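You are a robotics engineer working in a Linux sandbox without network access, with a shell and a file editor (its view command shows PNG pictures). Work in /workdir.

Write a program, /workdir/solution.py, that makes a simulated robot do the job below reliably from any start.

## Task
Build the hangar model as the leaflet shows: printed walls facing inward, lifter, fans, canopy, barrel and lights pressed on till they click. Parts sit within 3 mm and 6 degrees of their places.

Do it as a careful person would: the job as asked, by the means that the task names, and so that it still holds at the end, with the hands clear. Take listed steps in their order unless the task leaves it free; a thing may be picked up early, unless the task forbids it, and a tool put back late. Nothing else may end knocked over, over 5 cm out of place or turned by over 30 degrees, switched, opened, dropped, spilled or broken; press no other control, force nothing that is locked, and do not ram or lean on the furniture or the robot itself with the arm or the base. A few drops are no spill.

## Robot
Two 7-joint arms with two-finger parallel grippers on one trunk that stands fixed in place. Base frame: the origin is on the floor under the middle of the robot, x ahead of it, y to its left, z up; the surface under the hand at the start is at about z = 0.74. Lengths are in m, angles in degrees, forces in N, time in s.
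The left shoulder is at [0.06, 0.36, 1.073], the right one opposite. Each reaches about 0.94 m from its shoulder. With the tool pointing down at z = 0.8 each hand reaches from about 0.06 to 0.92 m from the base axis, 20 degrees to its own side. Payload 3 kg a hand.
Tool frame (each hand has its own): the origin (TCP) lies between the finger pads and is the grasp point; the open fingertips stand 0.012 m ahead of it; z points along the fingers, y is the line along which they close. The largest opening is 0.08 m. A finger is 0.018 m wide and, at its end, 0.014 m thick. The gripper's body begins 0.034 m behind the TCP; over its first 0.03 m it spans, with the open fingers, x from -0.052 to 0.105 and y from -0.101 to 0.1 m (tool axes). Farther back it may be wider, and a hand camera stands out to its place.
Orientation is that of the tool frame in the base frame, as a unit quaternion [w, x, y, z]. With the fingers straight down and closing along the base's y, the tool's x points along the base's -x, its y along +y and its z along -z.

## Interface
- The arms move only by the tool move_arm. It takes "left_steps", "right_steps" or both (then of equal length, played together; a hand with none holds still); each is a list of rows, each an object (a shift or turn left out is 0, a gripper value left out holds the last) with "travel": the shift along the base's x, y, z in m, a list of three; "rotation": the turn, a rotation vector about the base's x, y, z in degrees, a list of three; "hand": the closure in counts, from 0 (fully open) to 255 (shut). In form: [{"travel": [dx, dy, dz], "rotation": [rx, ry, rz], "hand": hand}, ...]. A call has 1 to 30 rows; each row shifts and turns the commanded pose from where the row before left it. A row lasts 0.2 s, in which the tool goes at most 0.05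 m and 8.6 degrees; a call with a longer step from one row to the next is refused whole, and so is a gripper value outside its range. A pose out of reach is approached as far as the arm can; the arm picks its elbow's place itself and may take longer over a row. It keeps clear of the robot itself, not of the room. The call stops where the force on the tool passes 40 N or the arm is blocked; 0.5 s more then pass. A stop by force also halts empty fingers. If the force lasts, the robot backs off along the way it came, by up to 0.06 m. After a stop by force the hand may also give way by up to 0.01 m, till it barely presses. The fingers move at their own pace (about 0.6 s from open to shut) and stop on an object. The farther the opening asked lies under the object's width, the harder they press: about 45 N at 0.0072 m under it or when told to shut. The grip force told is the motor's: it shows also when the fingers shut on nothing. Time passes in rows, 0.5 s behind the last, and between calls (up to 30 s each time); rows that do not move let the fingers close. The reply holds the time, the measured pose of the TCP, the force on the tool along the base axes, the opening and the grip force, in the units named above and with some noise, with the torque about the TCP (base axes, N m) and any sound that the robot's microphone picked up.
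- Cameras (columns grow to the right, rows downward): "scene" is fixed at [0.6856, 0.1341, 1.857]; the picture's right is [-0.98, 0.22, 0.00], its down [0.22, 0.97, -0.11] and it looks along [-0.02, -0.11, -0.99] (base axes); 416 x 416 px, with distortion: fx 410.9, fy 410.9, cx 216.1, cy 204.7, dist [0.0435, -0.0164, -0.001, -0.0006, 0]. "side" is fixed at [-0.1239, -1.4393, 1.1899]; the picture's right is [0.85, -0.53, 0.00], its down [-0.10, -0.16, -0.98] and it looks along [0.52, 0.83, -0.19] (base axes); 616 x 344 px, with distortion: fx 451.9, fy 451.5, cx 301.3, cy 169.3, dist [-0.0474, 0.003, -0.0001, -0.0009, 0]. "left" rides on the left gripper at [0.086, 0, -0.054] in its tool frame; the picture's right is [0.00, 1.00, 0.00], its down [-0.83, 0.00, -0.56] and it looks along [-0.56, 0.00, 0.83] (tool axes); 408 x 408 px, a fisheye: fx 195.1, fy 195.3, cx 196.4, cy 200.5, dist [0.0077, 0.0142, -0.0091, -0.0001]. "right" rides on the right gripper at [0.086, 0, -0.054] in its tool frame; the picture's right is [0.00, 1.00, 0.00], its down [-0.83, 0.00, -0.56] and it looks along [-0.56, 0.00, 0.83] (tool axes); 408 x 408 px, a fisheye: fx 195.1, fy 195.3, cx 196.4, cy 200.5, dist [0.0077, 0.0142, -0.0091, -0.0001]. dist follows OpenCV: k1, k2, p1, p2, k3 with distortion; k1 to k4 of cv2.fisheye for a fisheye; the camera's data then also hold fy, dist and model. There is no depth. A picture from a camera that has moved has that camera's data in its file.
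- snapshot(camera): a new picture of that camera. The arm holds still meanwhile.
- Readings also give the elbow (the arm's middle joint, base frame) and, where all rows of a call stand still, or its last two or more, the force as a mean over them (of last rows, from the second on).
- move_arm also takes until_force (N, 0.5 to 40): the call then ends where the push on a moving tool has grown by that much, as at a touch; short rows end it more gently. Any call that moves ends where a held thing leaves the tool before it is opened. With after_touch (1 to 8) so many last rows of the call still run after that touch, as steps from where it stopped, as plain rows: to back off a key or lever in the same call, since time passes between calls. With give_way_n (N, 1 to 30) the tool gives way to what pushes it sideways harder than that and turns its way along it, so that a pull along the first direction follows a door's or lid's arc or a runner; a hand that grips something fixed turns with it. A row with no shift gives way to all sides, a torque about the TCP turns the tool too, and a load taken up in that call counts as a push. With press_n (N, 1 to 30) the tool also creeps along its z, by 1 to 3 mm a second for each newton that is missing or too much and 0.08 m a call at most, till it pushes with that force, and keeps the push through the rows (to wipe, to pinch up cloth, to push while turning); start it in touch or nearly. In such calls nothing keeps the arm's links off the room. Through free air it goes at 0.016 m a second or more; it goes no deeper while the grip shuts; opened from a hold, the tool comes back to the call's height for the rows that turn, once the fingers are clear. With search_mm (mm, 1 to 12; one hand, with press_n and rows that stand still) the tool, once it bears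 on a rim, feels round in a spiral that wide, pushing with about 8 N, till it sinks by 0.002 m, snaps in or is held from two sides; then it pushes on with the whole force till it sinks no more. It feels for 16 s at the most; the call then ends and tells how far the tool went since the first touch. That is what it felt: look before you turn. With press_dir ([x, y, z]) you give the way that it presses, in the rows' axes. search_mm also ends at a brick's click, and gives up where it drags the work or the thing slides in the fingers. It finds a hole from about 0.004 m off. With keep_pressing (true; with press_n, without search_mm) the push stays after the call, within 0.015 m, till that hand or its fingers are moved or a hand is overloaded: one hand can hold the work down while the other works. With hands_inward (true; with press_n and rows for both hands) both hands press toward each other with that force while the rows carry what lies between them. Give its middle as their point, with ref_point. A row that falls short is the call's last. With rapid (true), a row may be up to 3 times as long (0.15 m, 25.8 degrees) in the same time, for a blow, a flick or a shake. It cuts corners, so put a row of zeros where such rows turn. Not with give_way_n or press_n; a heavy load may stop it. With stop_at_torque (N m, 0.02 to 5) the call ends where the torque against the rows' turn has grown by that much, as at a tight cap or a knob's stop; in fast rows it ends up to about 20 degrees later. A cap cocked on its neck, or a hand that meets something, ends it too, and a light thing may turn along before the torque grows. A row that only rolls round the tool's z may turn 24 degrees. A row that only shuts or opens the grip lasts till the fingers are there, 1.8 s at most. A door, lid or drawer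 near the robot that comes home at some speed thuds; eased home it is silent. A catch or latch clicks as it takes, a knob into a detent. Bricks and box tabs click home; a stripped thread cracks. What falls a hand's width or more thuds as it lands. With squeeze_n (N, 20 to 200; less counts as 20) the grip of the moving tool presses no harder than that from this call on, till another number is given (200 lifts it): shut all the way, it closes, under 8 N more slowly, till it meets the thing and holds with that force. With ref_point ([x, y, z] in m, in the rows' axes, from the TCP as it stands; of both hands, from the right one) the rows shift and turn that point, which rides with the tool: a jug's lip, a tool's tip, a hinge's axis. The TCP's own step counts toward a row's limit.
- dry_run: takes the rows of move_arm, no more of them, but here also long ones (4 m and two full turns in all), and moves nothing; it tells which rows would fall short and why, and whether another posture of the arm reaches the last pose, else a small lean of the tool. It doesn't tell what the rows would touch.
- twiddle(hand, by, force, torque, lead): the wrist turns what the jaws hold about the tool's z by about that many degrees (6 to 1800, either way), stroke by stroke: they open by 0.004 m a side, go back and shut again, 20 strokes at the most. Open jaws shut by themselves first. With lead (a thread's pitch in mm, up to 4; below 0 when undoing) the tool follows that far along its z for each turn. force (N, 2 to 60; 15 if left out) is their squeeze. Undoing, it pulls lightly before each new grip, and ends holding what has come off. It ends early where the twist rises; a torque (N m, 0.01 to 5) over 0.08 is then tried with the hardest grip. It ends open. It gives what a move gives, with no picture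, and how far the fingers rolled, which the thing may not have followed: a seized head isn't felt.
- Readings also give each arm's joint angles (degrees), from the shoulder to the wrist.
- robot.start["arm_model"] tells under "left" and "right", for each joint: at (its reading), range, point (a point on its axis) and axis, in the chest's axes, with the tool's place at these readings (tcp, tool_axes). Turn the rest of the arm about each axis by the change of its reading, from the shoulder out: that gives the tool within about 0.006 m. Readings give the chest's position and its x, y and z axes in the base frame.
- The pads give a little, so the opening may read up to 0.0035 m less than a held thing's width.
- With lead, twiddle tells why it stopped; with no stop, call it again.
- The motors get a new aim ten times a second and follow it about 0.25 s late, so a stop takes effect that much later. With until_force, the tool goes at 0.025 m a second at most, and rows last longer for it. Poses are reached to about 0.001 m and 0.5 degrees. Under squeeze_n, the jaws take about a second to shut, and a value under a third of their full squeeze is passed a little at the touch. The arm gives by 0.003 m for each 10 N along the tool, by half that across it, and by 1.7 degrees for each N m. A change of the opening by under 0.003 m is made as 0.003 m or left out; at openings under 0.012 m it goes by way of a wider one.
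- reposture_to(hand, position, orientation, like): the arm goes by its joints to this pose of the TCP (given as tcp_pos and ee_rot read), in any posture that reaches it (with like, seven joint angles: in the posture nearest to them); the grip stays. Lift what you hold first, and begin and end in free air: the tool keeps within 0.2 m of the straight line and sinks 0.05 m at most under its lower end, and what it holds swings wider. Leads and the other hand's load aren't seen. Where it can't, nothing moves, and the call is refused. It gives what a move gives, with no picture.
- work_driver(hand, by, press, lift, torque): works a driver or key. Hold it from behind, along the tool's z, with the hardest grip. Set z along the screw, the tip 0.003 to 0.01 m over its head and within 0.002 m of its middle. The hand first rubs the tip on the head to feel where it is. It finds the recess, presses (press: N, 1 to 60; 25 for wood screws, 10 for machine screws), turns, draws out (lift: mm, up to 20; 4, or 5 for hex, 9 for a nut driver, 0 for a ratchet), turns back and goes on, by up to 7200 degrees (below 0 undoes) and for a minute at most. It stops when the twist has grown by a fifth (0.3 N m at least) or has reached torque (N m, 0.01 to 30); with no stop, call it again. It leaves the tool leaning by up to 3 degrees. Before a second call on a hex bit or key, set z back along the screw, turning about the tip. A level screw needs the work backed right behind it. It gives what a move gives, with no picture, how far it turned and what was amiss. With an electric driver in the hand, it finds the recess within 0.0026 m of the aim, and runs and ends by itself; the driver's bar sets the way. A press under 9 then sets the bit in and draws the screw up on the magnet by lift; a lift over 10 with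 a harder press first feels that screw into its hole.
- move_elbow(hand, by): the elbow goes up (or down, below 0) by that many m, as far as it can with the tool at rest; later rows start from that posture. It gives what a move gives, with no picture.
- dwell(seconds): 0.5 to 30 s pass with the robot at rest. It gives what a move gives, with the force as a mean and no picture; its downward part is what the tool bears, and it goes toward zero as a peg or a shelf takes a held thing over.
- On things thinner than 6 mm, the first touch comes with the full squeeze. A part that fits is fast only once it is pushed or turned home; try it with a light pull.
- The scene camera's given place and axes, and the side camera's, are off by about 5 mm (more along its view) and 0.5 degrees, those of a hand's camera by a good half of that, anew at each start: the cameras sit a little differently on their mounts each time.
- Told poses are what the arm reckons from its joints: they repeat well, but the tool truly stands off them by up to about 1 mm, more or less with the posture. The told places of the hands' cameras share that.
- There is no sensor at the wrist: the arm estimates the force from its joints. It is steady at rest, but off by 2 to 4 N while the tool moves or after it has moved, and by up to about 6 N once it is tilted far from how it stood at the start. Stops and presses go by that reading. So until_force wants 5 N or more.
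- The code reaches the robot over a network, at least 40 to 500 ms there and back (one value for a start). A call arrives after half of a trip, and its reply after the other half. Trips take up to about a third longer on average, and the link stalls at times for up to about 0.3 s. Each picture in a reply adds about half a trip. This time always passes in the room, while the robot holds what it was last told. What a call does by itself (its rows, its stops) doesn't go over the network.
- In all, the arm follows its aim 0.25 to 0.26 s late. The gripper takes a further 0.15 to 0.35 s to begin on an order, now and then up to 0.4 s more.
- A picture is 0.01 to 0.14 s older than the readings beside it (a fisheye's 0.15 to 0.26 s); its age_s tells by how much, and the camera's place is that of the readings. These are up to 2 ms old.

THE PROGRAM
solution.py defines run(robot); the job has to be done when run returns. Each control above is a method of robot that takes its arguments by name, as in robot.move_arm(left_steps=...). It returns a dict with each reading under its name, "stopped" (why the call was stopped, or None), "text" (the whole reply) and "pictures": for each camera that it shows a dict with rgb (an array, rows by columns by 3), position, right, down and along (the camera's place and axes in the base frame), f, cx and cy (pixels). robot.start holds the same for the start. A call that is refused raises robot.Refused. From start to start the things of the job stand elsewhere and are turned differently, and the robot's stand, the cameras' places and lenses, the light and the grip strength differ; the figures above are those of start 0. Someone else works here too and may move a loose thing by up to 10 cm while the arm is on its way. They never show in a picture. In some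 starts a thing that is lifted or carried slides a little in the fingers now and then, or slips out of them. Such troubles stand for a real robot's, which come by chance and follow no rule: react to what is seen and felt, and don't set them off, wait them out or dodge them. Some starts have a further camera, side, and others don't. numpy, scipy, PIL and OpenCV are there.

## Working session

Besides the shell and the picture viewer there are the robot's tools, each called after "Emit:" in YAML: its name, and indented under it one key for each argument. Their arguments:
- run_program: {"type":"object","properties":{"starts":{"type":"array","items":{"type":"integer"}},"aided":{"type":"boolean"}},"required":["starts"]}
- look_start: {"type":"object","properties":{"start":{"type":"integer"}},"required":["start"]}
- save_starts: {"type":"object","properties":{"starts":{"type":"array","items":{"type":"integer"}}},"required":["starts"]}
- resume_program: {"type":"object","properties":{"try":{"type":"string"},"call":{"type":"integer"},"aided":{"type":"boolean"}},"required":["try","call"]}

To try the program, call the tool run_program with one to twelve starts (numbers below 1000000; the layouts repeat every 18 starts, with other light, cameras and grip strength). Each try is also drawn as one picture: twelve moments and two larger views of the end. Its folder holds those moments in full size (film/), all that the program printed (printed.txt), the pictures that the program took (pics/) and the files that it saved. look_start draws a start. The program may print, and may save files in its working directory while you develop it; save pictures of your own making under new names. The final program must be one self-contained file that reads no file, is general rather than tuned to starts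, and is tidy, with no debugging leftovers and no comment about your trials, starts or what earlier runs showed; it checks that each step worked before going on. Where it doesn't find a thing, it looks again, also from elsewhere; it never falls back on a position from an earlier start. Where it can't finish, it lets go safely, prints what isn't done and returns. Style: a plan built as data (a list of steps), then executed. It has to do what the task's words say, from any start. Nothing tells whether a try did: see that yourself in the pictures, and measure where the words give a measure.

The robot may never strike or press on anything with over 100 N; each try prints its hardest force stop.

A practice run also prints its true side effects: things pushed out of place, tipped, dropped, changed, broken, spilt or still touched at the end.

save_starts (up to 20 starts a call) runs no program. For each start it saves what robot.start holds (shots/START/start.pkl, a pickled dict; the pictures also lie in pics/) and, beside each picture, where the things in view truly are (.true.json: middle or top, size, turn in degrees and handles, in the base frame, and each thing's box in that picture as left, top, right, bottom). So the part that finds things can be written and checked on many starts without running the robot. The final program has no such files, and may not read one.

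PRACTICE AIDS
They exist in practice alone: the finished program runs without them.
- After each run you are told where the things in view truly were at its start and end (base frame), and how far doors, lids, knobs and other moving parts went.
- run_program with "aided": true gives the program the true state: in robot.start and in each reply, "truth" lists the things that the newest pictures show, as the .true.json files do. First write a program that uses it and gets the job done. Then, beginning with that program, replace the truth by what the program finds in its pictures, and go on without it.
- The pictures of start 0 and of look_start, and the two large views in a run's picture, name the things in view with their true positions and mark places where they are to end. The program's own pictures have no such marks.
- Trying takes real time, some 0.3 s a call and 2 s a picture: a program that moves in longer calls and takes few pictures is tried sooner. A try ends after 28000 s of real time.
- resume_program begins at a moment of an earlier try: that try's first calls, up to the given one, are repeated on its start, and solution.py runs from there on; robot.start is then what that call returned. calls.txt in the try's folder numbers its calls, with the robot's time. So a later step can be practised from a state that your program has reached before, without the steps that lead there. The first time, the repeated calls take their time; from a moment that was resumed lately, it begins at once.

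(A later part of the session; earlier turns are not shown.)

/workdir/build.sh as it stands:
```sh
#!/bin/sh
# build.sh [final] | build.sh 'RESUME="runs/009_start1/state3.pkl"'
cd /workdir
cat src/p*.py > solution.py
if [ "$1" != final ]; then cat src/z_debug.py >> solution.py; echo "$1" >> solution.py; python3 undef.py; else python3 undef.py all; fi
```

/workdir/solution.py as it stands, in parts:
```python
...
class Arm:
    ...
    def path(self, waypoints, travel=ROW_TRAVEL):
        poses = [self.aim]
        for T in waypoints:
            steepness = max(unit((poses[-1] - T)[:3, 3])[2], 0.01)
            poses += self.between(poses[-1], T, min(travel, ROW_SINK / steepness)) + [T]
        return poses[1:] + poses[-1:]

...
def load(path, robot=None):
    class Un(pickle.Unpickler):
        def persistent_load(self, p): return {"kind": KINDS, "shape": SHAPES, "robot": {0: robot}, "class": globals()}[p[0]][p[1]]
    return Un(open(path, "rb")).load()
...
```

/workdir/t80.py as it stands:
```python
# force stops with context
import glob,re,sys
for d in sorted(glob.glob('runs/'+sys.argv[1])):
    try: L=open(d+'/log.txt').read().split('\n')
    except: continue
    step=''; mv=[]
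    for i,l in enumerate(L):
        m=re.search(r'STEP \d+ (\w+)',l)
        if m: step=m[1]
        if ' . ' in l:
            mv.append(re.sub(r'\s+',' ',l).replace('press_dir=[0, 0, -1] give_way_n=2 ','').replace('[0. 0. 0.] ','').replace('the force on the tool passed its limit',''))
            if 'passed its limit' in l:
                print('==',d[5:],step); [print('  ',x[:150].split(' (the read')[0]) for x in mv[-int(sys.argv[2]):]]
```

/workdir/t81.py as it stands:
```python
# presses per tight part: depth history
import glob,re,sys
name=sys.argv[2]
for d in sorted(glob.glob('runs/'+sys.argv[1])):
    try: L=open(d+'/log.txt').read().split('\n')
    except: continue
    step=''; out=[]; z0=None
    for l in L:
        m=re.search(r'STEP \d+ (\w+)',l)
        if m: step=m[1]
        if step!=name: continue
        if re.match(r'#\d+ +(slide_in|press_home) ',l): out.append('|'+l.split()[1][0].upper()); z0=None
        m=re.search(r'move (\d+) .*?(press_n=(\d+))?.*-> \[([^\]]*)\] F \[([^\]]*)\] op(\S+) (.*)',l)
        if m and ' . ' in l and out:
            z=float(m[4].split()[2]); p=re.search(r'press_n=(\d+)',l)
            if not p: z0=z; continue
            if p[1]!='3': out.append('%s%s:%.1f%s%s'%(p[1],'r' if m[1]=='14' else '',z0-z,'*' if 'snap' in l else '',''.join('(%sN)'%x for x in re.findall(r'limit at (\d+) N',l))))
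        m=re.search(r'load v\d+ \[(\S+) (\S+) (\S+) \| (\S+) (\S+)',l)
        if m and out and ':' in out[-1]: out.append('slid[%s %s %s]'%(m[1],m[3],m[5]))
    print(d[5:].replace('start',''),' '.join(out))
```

Emit:
run_program:
  starts: [167,168,169,170,171,175,181]

```text
start 167: the program ran to its end; ended at 1449 s after 705 calls; force stops 0; side effects: none; picture: runs/051_start167/film.png
truly, at the start (base frame, m): grooved pillar middle [0.546, 0.313, 0.751], turned 25.0 degrees; grooved pillar middle [0.639, 0.001, 0.785], turned 54.0 degrees; grooved pillar middle [0.706, 0.194, 0.785], turned -117.0 degrees; grooved pillar middle [0.616, 0.386, 0.785], turned 98.0 degrees; door wall panel middle [0.746, 0.285, 0.79], turned -90.0 degrees; pipe wall panel middle [0.798, 0.285, 0.79], turned -90.0 degrees; window wall panel middle [0.85, 0.285, 0.79], turned -90.0 degrees; corner rail middle [0.836, -0.265, 0.755], turned -90.0 degrees; warning light middle [0.64, -0.088, 0.76], turned -137.0 degrees; warning light middle [0.653, -0.35, 0.76], turned -90.0 degrees; lifter hull middle [0.626, -0.247, 0.763], turned 17.0 degrees; cockpit canopy middle [0.679, -0.385, 0.757], turned 162.0 degrees; fuel barrel middle [0.803, -0.34, 0.765], turned -90.0 degrees; lift fan middle [0.718, -0.29, 0.756], turned -90.0 degrees; lift fan middle [0.71, -0.211, 0.756], turned -75.0 degrees; slotted wall holder middle [0.798, 0.285, 0.76], turned -90.0 degrees
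truly, at the end (base frame, m): grooved pillar middle [0.785, -0.088, 0.801], turned 178.0 degrees; grooved pillar middle [0.785, 0.101, 0.801], turned 89.0 degrees; grooved pillar middle [0.785, 0.007, 0.801], turned -89.0 degrees; grooved pillar middle [0.69, 0.102, 0.801], turned 89.0 degrees; door wall panel middle [0.785, -0.04, 0.8], turned -90.0 degrees; pipe wall panel middle [0.738, 0.101, 0.8], turned 0.0 degrees; window wall panel middle [0.785, 0.054, 0.8], turned -90.0 degrees; corner rail middle [0.737, 0.006, 0.841], turned -90.0 degrees; warning light middle [0.69, 0.102, 0.856], turned -121.0 degrees; warning light middle [0.785, -0.088, 0.857], turned -80.0 degrees; lifter hull middle [0.701, -0.021, 0.779], turned -90.0 degrees; cockpit canopy middle [0.701, -0.025, 0.793], turned -90.0 degrees; fuel barrel middle [0.745, 0.057, 0.781], turned -84.0 degrees; lift fan middle [0.742, -0.003, 0.778], turned 77.0 degrees; lift fan middle [0.66, -0.003, 0.778], turned -80.0 degrees
#272 trouble: the left arm: stopped in row 9 (left hand): the held thing left the tool; the commanded po
The hangar is built.
calls 705 views 188 clock 1449.4 real 2261 cpu 214

start 168: the program ran to its end; ended at 1715 s after 669 calls; force stops 1, the hardest at 40 N; side effects: none; picture: runs/051_start168/film.png
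truly, at the start (base frame, m): grooved pillar middle [0.616, 0.352, 0.785], turned 88.0 degrees; grooved pillar middle [0.67, 0.45, 0.785], turned -156.0 degrees; grooved pillar middle [0.661, 0.231, 0.785], turned -84.0 degrees; grooved pillar middle [0.859, 0.288, 0.785], turned 146.0 degrees; door wall panel middle [0.696, 0.335, 0.79], turned -90.0 degrees; pipe wall panel middle [0.748, 0.335, 0.79], turned -90.0 degrees; window wall panel middle [0.8, 0.335, 0.79], turned -90.0 degrees; corner rail middle [0.861, -0.354, 0.751], turned 9.0 degrees; warning light middle [0.658, -0.115, 0.76], turned -19.0 degrees; warning light middle [0.741, -0.211, 0.76], turned -168.0 degrees; lifter hull middle [0.559, -0.028, 0.762], turned -87.0 degrees; cockpit canopy middle [0.59, -0.132, 0.757], turned -157.0 degrees; fuel barrel middle [0.638, -0.337, 0.761], turned 102.0 degrees; lift fan middle [0.841, -0.212, 0.756], turned 167.0 degrees; lift fan middle [0.716, -0.088, 0.756], turned 0.0 degrees; hangar base middle [0.713, 0.06, 0.802], turned -90.0 degrees
truly, at the end (base frame, m): grooved pillar middle [0.678, 0.155, 0.801], turned 90.0 degrees; grooved pillar middle [0.773, 0.155, 0.801], turned 179.0 degrees; grooved pillar middle [0.773, 0.06, 0.801], turned 1.0 degrees; grooved pillar middle [0.773, -0.034, 0.801], turned 179.0 degrees; door wall panel middle [0.773, 0.013, 0.8], turned -90.0 degrees; pipe wall panel middle [0.726, 0.155, 0.8], turned 0.0 degrees; window wall panel middle [0.772, 0.107, 0.8], turned -90.0 degrees; corner rail middle [0.725, 0.06, 0.841], turned -90.0 degrees; warning light middle [0.773, -0.035, 0.856], turned -20.0 degrees; warning light middle [0.678, 0.156, 0.856], turned -138.0 degrees; lifter hull middle [0.689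, 0.033, 0.779], turned -90.0 degrees; cockpit canopy middle [0.689, 0.028, 0.793], turned -90.0 degrees; fuel barrel middle [0.733, 0.11, 0.781], turned 101.0 degrees; lift fan middle [0.648, 0.05, 0.777], turned 167.0 degrees; lift fan middle [0.73, 0.05, 0.777], turned 112.0 degrees; slotted wall holder middle [0.748, 0.335, 0.76], turned -90.0 degrees
#91 trouble: the barrel isn't where it was
#555 trouble: the right arm: stopped in row 26 (right hand): the held thing left the tool; the commanded
The hangar is built.
calls 669 views 178 clock 1714.9 real 2354 cpu 198

start 169: the program ran to its end; ended at 1203 s after 586 calls; force stops 0; side effects: none; picture: runs/051_start169/film.png
truly, at the start (base frame, m): grooved pillar middle [0.523, 0.389, 0.785], turned -32.0 degrees; grooved pillar middle [0.542, 0.075, 0.785], turned 38.0 degrees; grooved pillar middle [0.605, 0.389, 0.785], turned 34.0 degrees; grooved pillar middle [0.532, 0.23, 0.785], turned 14.0 degrees; door wall panel middle [0.646, 0.285, 0.79], turned -90.0 degrees; pipe wall panel middle [0.698, 0.285, 0.79], turned -90.0 degrees; window wall panel middle [0.75, 0.285, 0.79], turned -90.0 degrees; corner rail middle [0.736, -0.265, 0.755], turned -90.0 degrees; warning light middle [0.653, -0.162, 0.76], turned 177.0 degrees; warning light middle [0.611, -0.221, 0.76], turned 158.0 degrees; lifter hull middle [0.52, -0.205, 0.763], turned 159.0 degrees; cockpit canopy middle [0.703, -0.26, 0.757], turned -90.0 degrees; fuel barrel middle [0.571, -0.476, 0.751], turned -96.0 degrees; lift fan middle [0.61, -0.166, 0.756], turned 155.0 degrees; lift fan middle [0.825, -0.269, 0.746], turned 115.0 degrees; slotted wall holder middle [0.698, 0.285, 0.76], turned -90.0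 degrees
truly, at the end (base frame, m): grooved pillar middle [0.723, -0.085, 0.801], turned -89.0 degrees; grooved pillar middle [0.723, 0.01, 0.801], turned 0.0 degrees; grooved pillar middle [0.628, 0.105, 0.801], turned 1.0 degrees; grooved pillar middle [0.723, 0.105, 0.801], turned 0.0 degrees; door wall panel middle [0.723, -0.038, 0.8], turned -90.0 degrees; pipe wall panel middle [0.676, 0.105, 0.8], turned 0.0 degrees; window wall panel middle [0.722, 0.057, 0.8], turned -90.0 degrees; corner rail middle [0.676, 0.01, 0.841], turned -90.0 degrees; warning light middle [0.628, 0.105, 0.856], turned -151.0 degrees; warning light middle [0.723, -0.085, 0.856], turned 173.0 degrees; lifter hull middle [0.639, -0.018, 0.779], turned -90.0 degrees; cockpit canopy middle [0.639, -0.022, 0.793], turned -90.0 degrees; fuel barrel middle [0.683, 0.06, 0.782], turned 11.0 degrees; lift fan middle [0.68, 0.0, 0.777], turned -47.0 degrees; lift fan middle [0.598, 0.0, 0.779], turned 131.0 degrees; slotted wall holder middle [0.697, 0.285, 0.76], turned -90.0 degrees
The hangar is built.
calls 586 views 157 clock 1202.8 real 1849 cpu 190

start 170: the program ran to its end; ended at 1513 s after 651 calls; force stops 0; side effects: none; picture: runs/051_start170/film.png
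truly, at the start (base frame, m): grooved pillar middle [0.825, 0.3, 0.775], turned -3.0 degrees; grooved pillar middle [0.518, 0.287, 0.785], turned 163.0 degrees; grooved pillar middle [0.742, 0.363, 0.785], turned -8.0 degrees; grooved pillar middle [0.461, 0.341, 0.751], turned 160.0 degrees; door wall panel middle [0.646, 0.285, 0.79], turned -90.0 degrees; pipe wall panel middle [0.698, 0.285, 0.79], turned -90.0 degrees; window wall panel middle [0.75, 0.285, 0.79], turned -90.0 degrees; corner rail middle [0.735, -0.265, 0.755], turned -90.0 degrees; warning light middle [0.561, -0.341, 0.76], turned 21.0 degrees; warning light middle [0.629, -0.387, 0.76], turned -135.0 degrees; lifter hull middle [0.519, -0.221, 0.763], turned 98.0 degrees; cockpit canopy middle [0.506, -0.026, 0.754], turned 131.0 degrees; fuel barrel middle [0.645, -0.237, 0.761], turned 35.0 degrees; lift fan middle [0.824, -0.341, 0.746], turned 97.0 degrees; lift fan middle [0.592, -0.14, 0.756], turned -7.0 degrees; slotted wall holder middle [0.698, 0.285, 0.76], turned -90.0 degrees
truly, at the end (base frame, m): grooved pillar middle [0.723, 0.009, 0.801], turned 0.0 degrees; grooved pillar middle [0.628, 0.105, 0.801], turned 177.0 degrees; grooved pillar middle [0.723, 0.104, 0.801], turned -91.0 degrees; grooved pillar middle [0.723, -0.086, 0.801], turned 0.0 degrees; door wall panel middle [0.722, -0.038, 0.8], turned -90.0 degrees; pipe wall panel middle [0.676, 0.104, 0.8], turned 0.0 degrees; window wall panel middle [0.723, 0.056, 0.8], turned -90.0 degrees; corner rail middle [0.675, 0.01, 0.841], turned -90.0 degrees; warning light middle [0.628, 0.105, 0.856], turned 71.0 degrees; warning light middle [0.723, -0.085, 0.857], turned -108.0 degrees; lifter hull middle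 [0.639, -0.017, 0.779], turned -90.0 degrees; cockpit canopy middle [0.639, -0.022, 0.793], turned -90.0 degrees; fuel barrel middle [0.683, 0.06, 0.781], turned -77.0 degrees; lift fan middle [0.598, 0.0, 0.778], turned 120.0 degrees; lift fan middle [0.68, 0.0, 0.778], turned 113.0 degrees; slotted wall holder middle [0.698, 0.285, 0.76], turned -90.0 degrees
The hangar is built.
calls 651 views 171 clock 1512.8 real 2131 cpu 210

start 171: the program ran to its end; ended at 1472 s after 637 calls; force stops 0; side effects: none; picture: runs/051_start171/film.png
truly, at the start (base frame, m): grooved pillar middle [0.603, 0.256, 0.785], turned -88.0 degrees; grooved pillar middle [0.686, 0.409, 0.785], turned -93.0 degrees; grooved pillar middle [0.579, 0.123, 0.785], turned -161.0 degrees; grooved pillar middle [0.593, 0.212, 0.785], turned -24.0 degrees; door wall panel middle [0.696, 0.335, 0.79], turned -90.0 degrees; pipe wall panel middle [0.748, 0.335, 0.79], turned -90.0 degrees; window wall panel middle [0.8, 0.335, 0.79], turned -90.0 degrees; corner rail middle [0.867, -0.352, 0.751], turned 40.0 degrees; warning light middle [0.601, -0.334, 0.76], turned -60.0 degrees; warning light middle [0.648, -0.321, 0.76], turned 17.0 degrees; lifter hull middle [0.634, -0.219, 0.763], turned 151.0 degrees; cockpit canopy middle [0.83, -0.202, 0.757], turned -131.0 degrees; fuel barrel middle [0.712, -0.452, 0.751], turned -93.0 degrees; lift fan middle [0.586, -0.026, 0.756], turned -41.0 degrees; lift fan middle [0.615, -0.093, 0.756], turned -2.0 degrees; hangar base middle [0.713, 0.06, 0.802], turned -90.0 degrees
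truly, at the end (base frame, m): grooved pillar middle [0.773, 0.155, 0.801], turned 0.0 degrees; grooved pillar middle [0.773, -0.035, 0.801], turned -180.0 degrees; grooved pillar middle [0.678, 0.155, 0.801], turned 180.0 degrees; grooved pillar middle [0.773, 0.06, 0.801], turned 0.0 degrees; door wall panel middle [0.773, 0.013, 0.8], turned -90.0 degrees; pipe wall panel middle [0.725, 0.154, 0.8], turned 0.0 degrees; window wall panel middle [0.773, 0.107, 0.8], turned -90.0 degrees; corner rail middle [0.725, 0.06, 0.841], turned -90.0 degrees; warning light middle [0.678, 0.155, 0.857], turned -11.0 degrees; warning light middle [0.773, -0.035, 0.856], turned 42.0 degrees; lifter hull middle [0.689, 0.033, 0.779], turned -90.0 degrees; cockpit canopy middle [0.689, 0.028, 0.793], turned -90.0 degrees; fuel barrel middle [0.733, 0.11, 0.781], turned -171.0 degrees; lift fan middle [0.73, 0.05, 0.778], turned 171.0 degrees; lift fan middle [0.648, 0.05, 0.777], turned -16.0 degrees; slotted wall holder middle [0.748, 0.335, 0.76], turned -90.0 degrees
The hangar is built.
calls 637 views 173 clock 1471.5 real 2118 cpu 192

start 175: the program ran to its end; ended at 1423 s after 663 calls; force stops 0; side effects: none; picture: runs/051_start175/film.png
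truly, at the start (base frame, m): grooved pillar middle [0.561, 0.15, 0.751], turned -100.0 degrees; grooved pillar middle [0.739, 0.171, 0.785], turned -98.0 degrees; grooved pillar middle [0.907, 0.359, 0.785], turned 150.0 degrees; grooved pillar middle [0.675, 0.285, 0.785], turned 30.0 degrees; door wall panel middle [0.746, 0.285, 0.79], turned -90.0 degrees; pipe wall panel middle [0.798, 0.285, 0.79], turned -90.0 degrees; window wall panel middle [0.85, 0.285, 0.79], turned -90.0 degrees; corner rail middle [0.836, -0.265, 0.755], turned -90.0 degrees; warning light middle [0.751, -0.137, 0.76], turned -44.0 degrees; warning light middle [0.684, -0.375, 0.76], turned 107.0 degrees; lifter hull middle [0.619, -0.202, 0.763], turned 3.0 degrees; cockpit canopy middle [0.736, -0.364, 0.757], turned 1.0 degrees; fuel barrel middle [0.803, -0.34, 0.765], turned -90.0 degrees; lift fan middle [0.636, -0.03, 0.756], turned -14.0 degrees; lift fan middle [0.72, -0.314, 0.756], turned 22.0 degrees; hangar base middle [0.763, 0.01, 0.802], turned -90.0 degrees
truly, at the end (base frame, m): grooved pillar middle [0.783, -0.083, 0.801], turned -90.0 degrees; grooved pillar middle [0.783, 0.107, 0.801], turned -90.0 degrees; grooved pillar middle [0.783, 0.012, 0.801], turned 179.0 degrees; grooved pillar middle [0.688, 0.107, 0.801], turned 0.0 degrees; door wall panel middle [0.782, -0.036, 0.8], turned -90.0 degrees; pipe wall panel middle [0.736, 0.107, 0.8], turned 0.0 degrees; window wall panel middle [0.782, 0.059, 0.8], turned -90.0 degrees; corner rail middle [0.735, 0.012, 0.841], turned -90.0 degrees; warning light middle [0.688, 0.107, 0.856], turned -113.0 degrees; warning light middle [0.783, -0.083, 0.856], turned 117.0 degrees; lifter hull middle [0.699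, -0.015, 0.779], turned -90.0 degrees; cockpit canopy middle [0.699, -0.02, 0.793], turned -90.0 degrees; fuel barrel middle [0.743, 0.062, 0.782], turned -95.0 degrees; lift fan middle [0.658, 0.002, 0.779], turned -33.0 degrees; lift fan middle [0.74, 0.002, 0.778], turned -160.0 degrees
The hangar is built.
calls 663 views 182 clock 1422.9 real 2050 cpu 200

start 181: the program ran to its end; ended at 1711 s after 681 calls; force stops 0; side effects: none; picture: runs/051_start181/film.png
truly, at the start (base frame, m): grooved pillar middle [0.662, 0.105, 0.785], turned 86.0 degrees; grooved pillar middle [0.543, -0.079, 0.785], turned 163.0 degrees; grooved pillar middle [0.592, 0.28, 0.785], turned -16.0 degrees; grooved pillar middle [0.722, 0.264, 0.785], turned -52.0 degrees; door wall panel middle [0.646, 0.185, 0.79], turned -90.0 degrees; pipe wall panel middle [0.698, 0.185, 0.79], turned -90.0 degrees; window wall panel middle [0.75, 0.185, 0.79], turned -90.0 degrees; corner rail middle [0.735, -0.365, 0.755], turned -90.0 degrees; warning light middle [0.641, -0.288, 0.76], turned -86.0 degrees; warning light middle [0.576, -0.441, 0.76], turned -121.0 degrees; lifter hull middle [0.561, -0.297, 0.763], turned 29.0 degrees; cockpit canopy middle [0.652, -0.235, 0.757], turned 172.0 degrees; fuel barrel middle [0.703, -0.44, 0.765], turned -90.0 degrees; lift fan middle [0.604, -0.5, 0.747], turned -67.0 degrees; lift fan middle [0.706, -0.502, 0.746], turned 170.0 degrees; slotted wall holder middle [0.698, 0.185, 0.76], turned -90.0 degrees
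truly, at the end (base frame, m): grooved pillar middle [0.723, -0.091, 0.801], turned 0.0 degrees; grooved pillar middle [0.723, 0.004, 0.801], turned 179.0 degrees; grooved pillar middle [0.628, 0.004, 0.801], turned -1.0 degrees; grooved pillar middle [0.723, -0.186, 0.801], turned -90.0 degrees; door wall panel middle [0.722, -0.139, 0.8], turned -90.0 degrees; pipe wall panel middle [0.676, 0.004, 0.8], turned 0.0 degrees; window wall panel middle [0.722, -0.044, 0.8], turned -90.0 degrees; corner rail middle [0.676, -0.091, 0.841], turned -90.0 degrees; warning light middle [0.723, -0.186, 0.856], turned -96.0 degrees; warning light middle [0.628, 0.005, 0.856], turned -67.0 degrees; lifter hull middle [0.639, -0.118, 0.779], turned -90.0 degrees; cockpit canopy middle [0.639, -0.122, 0.793], turned -90.0 degrees; fuel barrel middle [0.683, -0.04, 0.781], turned 0.0 degrees; lift fan middle [0.598, -0.1, 0.778], turned -145.0 degrees; lift fan middle [0.68, -0.101, 0.778], turned 101.0 degrees
#234 trouble: the fan isn't where it was
The hangar is built.
calls 681 views 179 clock 1710.8 real 2339 cpu 194
```

```bash
cd /workdir; python3 t80.py '051_start168' 4 | cut -c1-200; echo; grep -nE "follow|find_missing|TROUBLE|STEP|study|drag|pick|set_down|resting_pose|^#[0-9]+ +=" runs/051_start181/log.txt | grep -v "True 0\.[012]s" | awk -F'#' '{split($2,a," "); if (a[1]>=53 && a[1]<=62 || a[1]>=185 && a[1]<=262) print}' | cut -c1-150 | cut -d: -f2- | head -50; python3 t81.py '051_*' fan | cut -c1-160
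```

```text
== 051_start168 fan
   #253 . l move 27 [ 127.79 -309.59 -312.15] -> [648. 50.4 820.5] F [0.9, 1.2, -0.1] op0.0 
   #254 . l move 5 [-0.25 0.13 -6.75] until_force=11 -> [647.9 50.3 813.5] F [-1.7, 1.0, -0.7] op0.0 
   #255 . l move 19 [ 0. 0. -27.] until_force=8 -> [648.5 49.9 800.6] F [-1.5, 1.0, 0.7] op0.0 stopped in row 14 (left hand): the force on the tool chang
   #256 . l move 6 press_n=30 -> [647.8 49.9 796.3] F [-0.6, 1.5, 4.2] op0.3 snap stopped in row 3 (left hand):  at 40 N

#53   find_missing [v1 v3 v5 v6 v7 v8]
#53   = [rail(735.4 -365.6 749.8 y-90.0 t0.0) rail(735.1 -365.3 749.9 y-90.1 t0.0) rail(735.1 -365.1 750.0 y-90.1 t0.0) barrel(702.7 -440.0 750.0 y
#60   follow fan(706.9 -499.6 740.0 y37.4 t0.0) [v23 v24 v25]
#60   = True 0.6s
#195 = True 8.1s
#195 STEP 3 fan(10, -65, 5) clock 489
#198   study fan(603.4 -500.4 740.3 y-178.6 t0.1)
#205     follow fan(603.4 -500.4 740.3 y-178.6 t0.1) [v59 v60 v61]
#205     = True 2.8s
#207   = T6.3 right(603.7 -504.4 759.2 y92.7 t20.0) c2.5 op36 > right(614.8 -431.3 769.2 y180.0 t20.0) c1.1 op36 False 2.5s
#207   pick fan(603.5 -500.1 740.4 y152.7 t0.1) right(603.7 -504.4 759.2 y92.7 t20.0) c2.5 op36
#210     resting_pose fan(603.5 -500.1 740.4 y152.7 t0.1) (603.5 -500.1 740.4 y-87.3 t0.1) [v62]
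#210     = (603.5 -500.6 740.5 y-87.3 t0.1) 0.2s
#213     resting_pose fan(603.5 -500.1 740.4 y152.7 t0.1) (603.5 -500.6 740.5 y-87.3 t0.1) [v62 v63]
#213     = (603.4 -500.5 740.5 y-87.3 t0.0) 0.2s
#215   set_down right(614.8 -431.3 769.2 y180.0 t20.0) c1.1 op36
#220 = False 8.2s
#222   study fan(611.0 -430.4 750.1 y-0.2 t0.4)
#229     follow fan(611.0 -430.4 750.1 y-0.2 t0.4) [v65 v66 v67]
#229     = True 0.6s
#231   pick fan(610.9 -430.4 750.1 y81.6 t0.1) right(610.9 -430.4 765.6 y171.6 t0.1) c0.5 op36
#234     resting_pose fan(610.9 -430.4 750.1 y81.6 t0.1) (610.9 -430.4 750.1 y171.6 t0.1) [v68]
#234       TROUBLE the fan isn't where it was
#238   study fan(610.9 -430.4 750.1 y81.6 t0.1)
#245     follow fan(610.9 -430.4 750.1 y81.6 t0.1) [v70 v71 v72]
#245     = True 0.8s
#252     follow fan(581.4 -363.6 750.2 y-124.6 t0.0) [v73 v74 v75]
#252     = True 0.6s
#254   = T2.1 right(581.5 -363.8 765.7 y177.8 t0.0) c0.6 op36 > right(597.9 -100.4 785.3 y15.0 t0.0) c1.3 op36 True 0.5s
#254   pick fan(581.5 -363.8 750.2 y87.8 t0.0) right(581.5 -363.8 765.7 y177.8 t0.0) c0.6 op36
#257     resting_pose fan(581.5 -363.8 750.2 y87.8 t0.0) (581.5 -363.8 750.2 y-2.2 t0.0) [v76]
#257     = (581.3 -363.8 750.2 y-2.2 t0.0) 0.2s
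#260     resting_pose fan(581.5 -363.8 750.2 y87.8 t0.0) (581.3 -363.8 750.2 y-2.2 t0.0) [v76 v77]
#260     = (581.2 -363.7 750.5 y-2.2 t0.1) 0.3s
051_167 |S 14:4.6* slid[-0.01 0.01 0.03] |S
051_168 |S 14:5.5* slid[-0.54 -3.01 -0.41] |S 14:0.9 21:1.5 28:3.2 slid[0.11 0.28 -0.33] |P 30:4.3*(40N)
051_169 |S 14:4.2* slid[-0.04 -0.08 0.09] |S 14:3.7*
051_170 |S 14:2.1 21:6.3* slid[0.01 0.05 0.02] |S 14:2.4 21:6.6*
051_171 |S 14:3.8* slid[0.01 0.11 0.14] |S 14:4.4*
051_175 |S 14:5.7* slid[0.18 0.68 0.03] |S 14:3.2*
051_181 |S 14:3.7* slid[-0.04 -0.09 -0.29] |S
```

```bash
cd /workdir && rm -rf src_051 && cp -r src src_051 && ./build.sh final && cp solution.py final_052.py && md5sum solution.py && diff final_045.py solution.py
```

```text
unused globals ['finger_shape', 'run']
unused methods ['carry', 'draw_nearer', 'square_pillars']
long lines []
8916f0b64f3f5e32cc460f124f4d530f  solution.py
762c762
<         """How the thing may lie at about this pose: level or, across a step, leaning."""
---
>         """How the thing may lie at about this pose: level or, at a step, on top of it, close beside it or leaning."""
768a769,770
>         if np.ptp(self.height(apply(T, shape.edge + outward * 4 * MM))) == 0:
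>             found.append(shifted(found[0], -Z * np.ptp(ground)))
```

Emit:
run_program:
  starts: [182,183,184,185,186,187]

```text
start 182: the program ran to its end; ended at 1678 s after 735 calls; force stops 0; side effects: none; picture: runs/052_start182/film.png
truly, at the start (base frame, m): grooved pillar middle [0.527, 0.341, 0.785], turned -109.0 degrees; grooved pillar middle [0.869, 0.227, 0.751], turned 104.0 degrees; grooved pillar middle [0.601, 0.276, 0.785], turned 35.0 degrees; grooved pillar middle [0.529, -0.014, 0.785], turned -136.0 degrees; door wall panel middle [0.646, 0.235, 0.79], turned -90.0 degrees; pipe wall panel middle [0.698, 0.235, 0.79], turned -90.0 degrees; window wall panel middle [0.75, 0.235, 0.79], turned -90.0 degrees; corner rail middle [0.736, -0.315, 0.755], turned -90.0 degrees; warning light middle [0.585, -0.281, 0.76], turned 62.0 degrees; warning light middle [0.515, -0.285, 0.76], turned -93.0 degrees; lifter hull middle [0.559, -0.22, 0.763], turned 89.0 degrees; cockpit canopy middle [0.552, -0.41, 0.757], turned 20.0 degrees; fuel barrel middle [0.562, -0.453, 0.756], turned -132.0 degrees; lift fan middle [0.644, -0.201, 0.756], turned -34.0 degrees; lift fan middle [0.641, -0.432, 0.756], turned 101.0 degrees; slotted wall holder middle [0.698, 0.235, 0.76], turned -90.0 degrees
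truly, at the end (base frame, m): grooved pillar middle [0.723, -0.04, 0.801], turned -89.0 degrees; grooved pillar middle [0.724, -0.134, 0.801], turned -180.0 degrees; grooved pillar middle [0.723, 0.055, 0.801], turned 0.0 degrees; grooved pillar middle [0.629, 0.055, 0.801], turned -91.0 degrees; door wall panel middle [0.723, -0.087, 0.8], turned -90.0 degrees; pipe wall panel middle [0.676, 0.055, 0.8], turned 0.0 degrees; window wall panel middle [0.723, 0.007, 0.8], turned -90.0 degrees; corner rail middle [0.676, -0.04, 0.841], turned -90.0 degrees; warning light middle [0.723, -0.135, 0.857], turned 73.0 degrees; warning light middle [0.628, 0.055, 0.856], turned -76.0 degrees; lifter hull middle [0.639, -0.067, 0.779], turned -90.0 degrees; cockpit canopy middle [0.639, -0.072, 0.793], turned -90.0 degrees; fuel barrel middle [0.683, 0.01, 0.781], turned 143.0 degrees; lift fan middle [0.598, -0.05, 0.779], turned -37.0 degrees; lift fan middle [0.68, -0.05, 0.778], turned -73.0 degrees; slotted wall holder middle [0.698, 0.235, 0.76], turned -90.0 degrees
The hangar is built.

start 183: the program ran to its end; ended at 1714 s after 775 calls; force stops 0; side effects: none; picture: runs/052_start183/film.png
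truly, at the start (base frame, m): grooved pillar middle [0.56, 0.408, 0.751], turned 155.0 degrees; grooved pillar middle [0.681, 0.424, 0.751], turned -94.0 degrees; grooved pillar middle [0.644, 0.176, 0.785], turned 149.0 degrees; grooved pillar middle [0.695, 0.309, 0.785], turned 69.0 degrees; door wall panel middle [0.696, 0.235, 0.79], turned -90.0 degrees; pipe wall panel middle [0.748, 0.235, 0.79], turned -90.0 degrees; window wall panel middle [0.8, 0.235, 0.79], turned -90.0 degrees; corner rail middle [0.786, -0.315, 0.755], turned -90.0 degrees; warning light middle [0.698, -0.331, 0.76], turned 4.0 degrees; warning light middle [0.633, -0.401, 0.76], turned -21.0 degrees; lifter hull middle [0.55, -0.25, 0.76], turned -143.0 degrees; cockpit canopy middle [0.708, -0.46, 0.75], turned 153.0 degrees; fuel barrel middle [0.643, -0.46, 0.755], turned -112.0 degrees; lift fan middle [0.664, -0.215, 0.756], turned -105.0 degrees; lift fan middle [0.685, -0.377, 0.756], turned 94.0 degrees; slotted wall holder middle [0.748, 0.235, 0.76], turned -90.0 degrees
truly, at the end (base frame, m): grooved pillar middle [0.737, -0.042, 0.801], turned 1.0 degrees; grooved pillar middle [0.738, -0.136, 0.801], turned 180.0 degrees; grooved pillar middle [0.64, 0.052, 0.801], turned -180.0 degrees; grooved pillar middle [0.735, 0.053, 0.801], turned 90.0 degrees; door wall panel middle [0.737, -0.089, 0.8], turned -89.0 degrees; pipe wall panel middle [0.688, 0.053, 0.8], turned 1.0 degrees; window wall panel middle [0.736, 0.005, 0.8], turned -89.0 degrees; corner rail middle [0.69, -0.042, 0.841], turned -89.0 degrees; warning light middle [0.641, 0.052, 0.856], turned 39.0 degrees; warning light middle [0.738, -0.137, 0.856], turned 30.0 degrees; lifter hull middle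 [0.653, -0.07, 0.779], turned -89.0 degrees; cockpit canopy middle [0.653, -0.075, 0.793], turned -89.0 degrees; fuel barrel middle [0.696, 0.008, 0.781], turned 12.0 degrees; lift fan middle [0.694, -0.052, 0.778], turned 36.0 degrees; lift fan middle [0.612, -0.053, 0.778], turned 115.0 degrees
The hangar is built.

start 184: the program ran to its end; ended at 1583 s after 629 calls; force stops 0; side effects: none; picture: runs/052_start184/film.png
truly, at the start (base frame, m): grooved pillar middle [0.737, 0.311, 0.785], turned -24.0 degrees; grooved pillar middle [0.527, 0.303, 0.785], turned 144.0 degrees; grooved pillar middle [0.532, 0.081, 0.785], turned 76.0 degrees; grooved pillar middle [0.465, 0.214, 0.751], turned 116.0 degrees; door wall panel middle [0.646, 0.235, 0.79], turned -90.0 degrees; pipe wall panel middle [0.698, 0.235, 0.79], turned -90.0 degrees; window wall panel middle [0.75, 0.235, 0.79], turned -90.0 degrees; corner rail middle [0.736, -0.315, 0.755], turned -90.0 degrees; warning light middle [0.643, -0.492, 0.748], turned -178.0 degrees; warning light middle [0.583, -0.374, 0.76], turned -91.0 degrees; lifter hull middle [0.535, -0.252, 0.763], turned -132.0 degrees; cockpit canopy middle [0.627, -0.277, 0.757], turned -163.0 degrees; fuel barrel middle [0.703, -0.39, 0.765], turned -90.0 degrees; lift fan middle [0.569, -0.456, 0.75], turned -13.0 degrees; lift fan middle [0.633, -0.211, 0.756], turned 84.0 degrees; slotted wall holder middle [0.698, 0.235, 0.76], turned -90.0 degrees
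truly, at the end (base frame, m): grooved pillar middle [0.723, 0.055, 0.801], turned -1.0 degrees; grooved pillar middle [0.723, -0.039, 0.801], turned -179.0 degrees; grooved pillar middle [0.628, 0.055, 0.801], turned 90.0 degrees; grooved pillar middle [0.723, -0.134, 0.801], turned -91.0 degrees; door wall panel middle [0.723, -0.087, 0.8], turned -90.0 degrees; pipe wall panel middle [0.675, 0.055, 0.8], turned 0.0 degrees; window wall panel middle [0.723, 0.008, 0.8], turned -90.0 degrees; corner rail middle [0.675, -0.04, 0.841], turned -90.0 degrees; warning light middle [0.628, 0.055, 0.857], turned -37.0 degrees; warning light middle [0.723, -0.135, 0.856], turned -68.0 degrees; lifter hull middle [0.639, -0.067, 0.779], turned -90.0 degrees; cockpit canopy middle [0.639, -0.072, 0.793], turned -90.0 degrees; fuel barrel middle [0.683, 0.01, 0.781], turned -7.0 degrees; lift fan middle [0.598, -0.05, 0.778], turned -22.0 degrees; lift fan middle [0.68, -0.05, 0.778], turned -112.0 degrees; slotted wall holder middle [0.697, 0.235, 0.76], turned -90.0 degrees
The hangar is built.

start 185: the program ran to its end; ended at 2032 s after 866 calls; force stops 1, the hardest at 40 N; side effects: none; picture: runs/052_start185/film.png
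truly, at the start (base frame, m): grooved pillar middle [0.546, 0.313, 0.751], turned 25.0 degrees; grooved pillar middle [0.639, 0.001, 0.785], turned 54.0 degrees; grooved pillar middle [0.706, 0.194, 0.785], turned -117.0 degrees; grooved pillar middle [0.616, 0.386, 0.785], turned 98.0 degrees; door wall panel middle [0.746, 0.285, 0.79], turned -90.0 degrees; pipe wall panel middle [0.798, 0.285, 0.79], turned -90.0 degrees; window wall panel middle [0.85, 0.285, 0.79], turned -90.0 degrees; corner rail middle [0.836, -0.265, 0.755], turned -90.0 degrees; warning light middle [0.64, -0.088, 0.76], turned -137.0 degrees; warning light middle [0.653, -0.35, 0.76], turned -90.0 degrees; lifter hull middle [0.626, -0.247, 0.763], turned 17.0 degrees; cockpit canopy middle [0.679, -0.385, 0.757], turned 162.0 degrees; fuel barrel middle [0.803, -0.34, 0.765], turned -90.0 degrees; lift fan middle [0.718, -0.29, 0.756], turned -90.0 degrees; lift fan middle [0.71, -0.211, 0.756], turned -75.0 degrees; hangar base middle [0.763, 0.01, 0.802], turned -90.0 degrees
truly, at the end (base frame, m): grooved pillar middle [0.781, -0.086, 0.801], turned -180.0 degrees; grooved pillar middle [0.781, 0.104, 0.801], turned 90.0 degrees; grooved pillar middle [0.781, 0.009, 0.801], turned 0.0 degrees; grooved pillar middle [0.686, 0.104, 0.801], turned 90.0 degrees; door wall panel middle [0.782, -0.039, 0.8], turned -90.0 degrees; pipe wall panel middle [0.733, 0.104, 0.8], turned 1.0 degrees; window wall panel middle [0.781, 0.056, 0.8], turned -90.0 degrees; corner rail middle [0.734, 0.009, 0.841], turned -90.0 degrees; warning light middle [0.686, 0.104, 0.856], turned -122.0 degrees; warning light middle [0.782, -0.086, 0.856], turned -53.0 degrees; lifter hull middle [0.697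, -0.019, 0.779], turned -90.0 degrees; cockpit canopy middle [0.697, -0.023, 0.793], turned -90.0 degrees; fuel barrel middle [0.741, 0.059, 0.781], turned -101.0 degrees; lift fan middle [0.738, -0.001, 0.777], turned 88.0 degrees; lift fan middle [0.656, -0.001, 0.777], turned -76.0 degrees
The hangar is built.

start 186: the program ran to its end; ended at 1500 s after 691 calls; force stops 0; side effects: none; picture: runs/052_start186/film.png
truly, at the start (base frame, m): grooved pillar middle [0.616, 0.352, 0.785], turned 88.0 degrees; grooved pillar middle [0.67, 0.45, 0.785], turned -156.0 degrees; grooved pillar middle [0.661, 0.231, 0.785], turned -84.0 degrees; grooved pillar middle [0.859, 0.288, 0.785], turned 146.0 degrees; door wall panel middle [0.696, 0.335, 0.79], turned -90.0 degrees; pipe wall panel middle [0.748, 0.335, 0.79], turned -90.0 degrees; window wall panel middle [0.8, 0.335, 0.79], turned -90.0 degrees; corner rail middle [0.861, -0.354, 0.751], turned 9.0 degrees; warning light middle [0.658, -0.115, 0.76], turned -19.0 degrees; warning light middle [0.741, -0.211, 0.76], turned -168.0 degrees; lifter hull middle [0.559, -0.028, 0.762], turned -87.0 degrees; cockpit canopy middle [0.59, -0.132, 0.757], turned -157.0 degrees; fuel barrel middle [0.638, -0.337, 0.761], turned 102.0 degrees; lift fan middle [0.841, -0.212, 0.756], turned 167.0 degrees; lift fan middle [0.716, -0.088, 0.756], turned 0.0 degrees; slotted wall holder middle [0.748, 0.335, 0.76], turned -90.0 degrees
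truly, at the end (base frame, m): grooved pillar middle [0.678, 0.155, 0.801], turned 89.0 degrees; grooved pillar middle [0.773, 0.155, 0.801], turned -180.0 degrees; grooved pillar middle [0.773, 0.06, 0.801], turned 1.0 degrees; grooved pillar middle [0.773, -0.035, 0.801], turned 180.0 degrees; door wall panel middle [0.773, 0.013, 0.8], turned -90.0 degrees; pipe wall panel middle [0.726, 0.155, 0.8], turned 0.0 degrees; window wall panel middle [0.773, 0.107, 0.8], turned -90.0 degrees; corner rail middle [0.726, 0.06, 0.841], turned -90.0 degrees; warning light middle [0.773, -0.035, 0.856], turned -18.0 degrees; warning light middle [0.679, 0.156, 0.857], turned -129.0 degrees; lifter hull middle [0.689, 0.033, 0.779], turned -90.0 degrees; cockpit canopy middle [0.689, 0.028, 0.793], turned -90.0 degrees; fuel barrel middle [0.733, 0.11, 0.781], turned 11.0 degrees; lift fan middle [0.648, 0.05, 0.778], turned 177.0 degrees; lift fan middle [0.73, 0.05, 0.778], turned 114.0 degrees; slotted wall holder middle [0.749, 0.335, 0.76], turned -90.0 degrees
The hangar is built.

start 187: the program ran to its end; ended at 1248 s after 589 calls; force stops 0; side effects: none; picture: runs/052_start187/film.png
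truly, at the start (base frame, m): grooved pillar middle [0.523, 0.389, 0.785], turned -32.0 degrees; grooved pillar middle [0.542, 0.075, 0.785], turned 38.0 degrees; grooved pillar middle [0.605, 0.389, 0.785], turned 34.0 degrees; grooved pillar middle [0.532, 0.23, 0.785], turned 14.0 degrees; door wall panel middle [0.646, 0.285, 0.79], turned -90.0 degrees; pipe wall panel middle [0.698, 0.285, 0.79], turned -90.0 degrees; window wall panel middle [0.75, 0.285, 0.79], turned -90.0 degrees; corner rail middle [0.735, -0.265, 0.755], turned -90.0 degrees; warning light middle [0.653, -0.162, 0.76], turned 177.0 degrees; warning light middle [0.611, -0.221, 0.76], turned 158.0 degrees; lifter hull middle [0.52, -0.205, 0.763], turned 159.0 degrees; cockpit canopy middle [0.703, -0.26, 0.757], turned -90.0 degrees; fuel barrel middle [0.571, -0.476, 0.751], turned -96.0 degrees; lift fan middle [0.61, -0.166, 0.756], turned 155.0 degrees; lift fan middle [0.825, -0.269, 0.746], turned 115.0 degrees; slotted wall holder middle [0.698, 0.285, 0.76], turned -90.0 degrees
truly, at the end (base frame, m): grooved pillar middle [0.723, -0.085, 0.801], turned -91.0 degrees; grooved pillar middle [0.723, 0.01, 0.801], turned 0.0 degrees; grooved pillar middle [0.628, 0.105, 0.801], turned -1.0 degrees; grooved pillar middle [0.723, 0.105, 0.801], turned -2.0 degrees; door wall panel middle [0.723, -0.037, 0.8], turned -90.0 degrees; pipe wall panel middle [0.676, 0.105, 0.8], turned 0.0 degrees; window wall panel middle [0.722, 0.058, 0.8], turned -90.0 degrees; corner rail middle [0.676, 0.011, 0.841], turned -90.0 degrees; warning light middle [0.628, 0.105, 0.856], turned -161.0 degrees; warning light middle [0.723, -0.085, 0.856], turned 171.0 degrees; lifter hull middle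 [0.639, -0.017, 0.779], turned -90.0 degrees; cockpit canopy middle [0.639, -0.022, 0.793], turned -90.0 degrees; fuel barrel middle [0.683, 0.06, 0.781], turned 1.0 degrees; lift fan middle [0.68, 0.0, 0.777], turned -52.0 degrees; lift fan middle [0.598, 0.0, 0.777], turned 131.0 degrees; slotted wall holder middle [0.698, 0.285, 0.76], turned -90.0 degrees
The hangar is built.
```

```bash
cd /workdir && md5sum solution.py; cat > t88.py <<'EOF'
# looks at the base (they follow a trouble) in runs of the clean build, with the pictures just before and after
import sys, json, glob, os, cv2, numpy as np
B={}
for ls,p in (((0,6,9),(.713,.06)),((1,10,12,14),(.663,-.09)),((2,4,11,15),(.663,-.04)),((3,),(.713,-.04)),((5,13),(.763,.01)),((7,8,16,17),(.663,.01))):
    for l in ls: B[l]=np.array(p)
ims=[]
for d in sorted(glob.glob('runs/'+sys.argv[1])):
    s=int(d.split('start')[1]); b=B[s%18]
    fs=sorted((f for f in glob.glob(d+"/pics/*.png") if "scene" not in f and "side" not in f), key=lambda f:int(os.path.basename(f).split("_")[0]))
    ps=np.array([json.load(open(f[:-3]+"json"))["position"] for f in fs]); name=lambda k:os.path.basename(fs[k])[:-4]
    hit=[k for k in range(27,len(fs)) if abs(ps[k,2]-0.985)<0.012 and abs(ps[k,1]-b[1])<0.012 and -0.135<ps[k,0]-b[0]<-0.065]
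    print(s,len(fs),[name(k) for k in hit])
    for k in hit if len(sys.argv)>2 else []:
        for j in (k-2,k-1,k,k+1,k+2,k+3):
            im=cv2.resize(cv2.imread(fs[j]),(200,200),interpolation=cv2.INTER_AREA); cv2.putText(im,f'{s} {name(j)}',(2,12),0,0.42,(0,255,255),1); ims.append(im)
if ims: cv2.imwrite("v/a.png",np.vstack([np.hstack(ims[k:k+6]) for k in range(0,len(ims),6)]))
EOF
python3 t88.py '051_*'; python3 t88.py '052_*' 1
```

```text
8916f0b64f3f5e32cc460f124f4d530f  solution.py
167 192 ['317_left', '359_left', '455_left']
168 182 ['120_left', '615_left']
169 161 []
170 175 []
171 177 []
175 186 ['330_left']
181 183 ['279_right']
182 192 ['153_right']
183 207 ['381_right', '439_right', '496_right']
184 171 []
185 222 ['364_left', '447_left', '698_left']
186 202 ['549_left', '606_left', '624_left']
187 160 []
```

View /workdir/v/a.png

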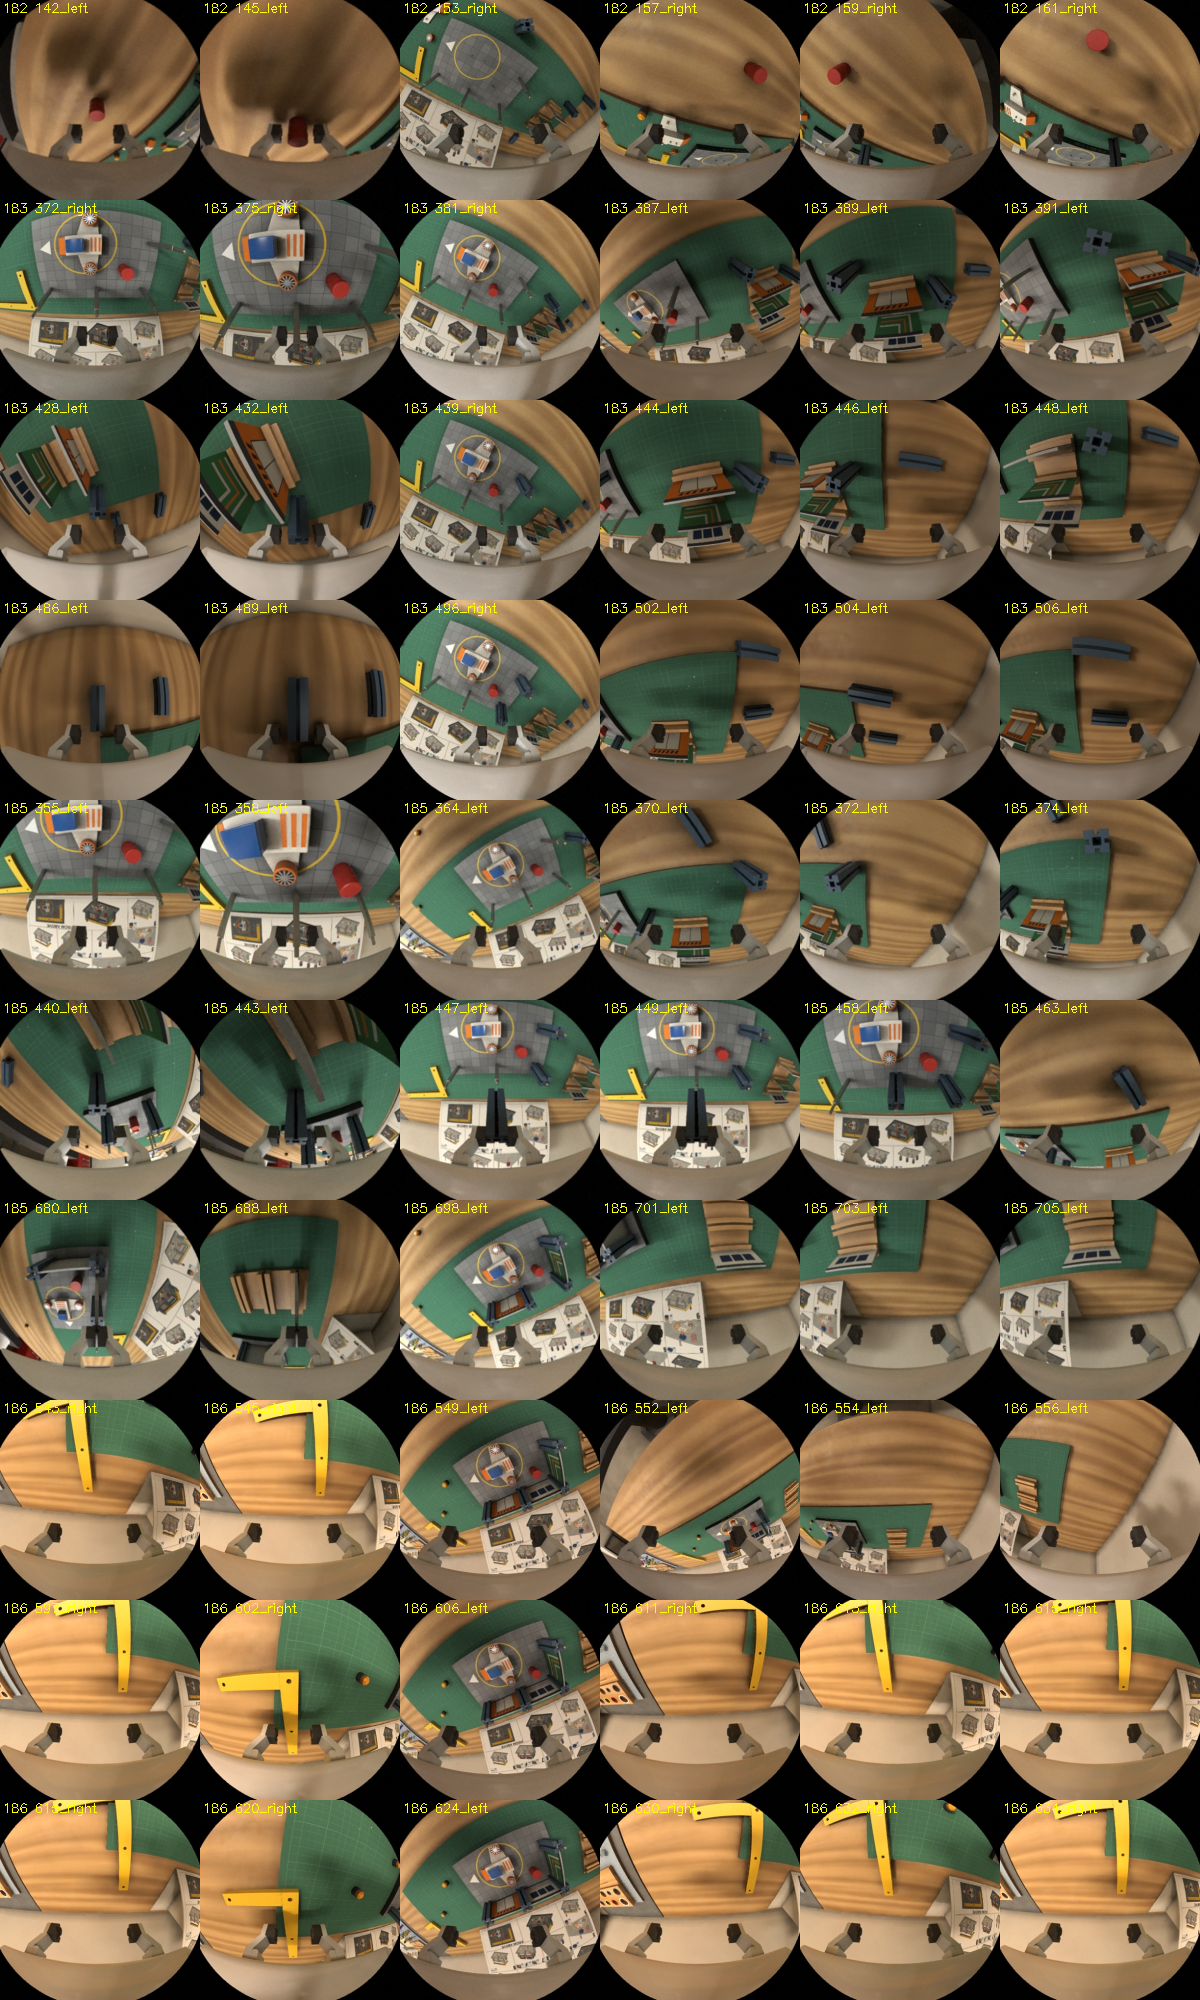

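```bash
cd /workdir; cmp solution.py final_052.py && echo same
```

```text
same
```

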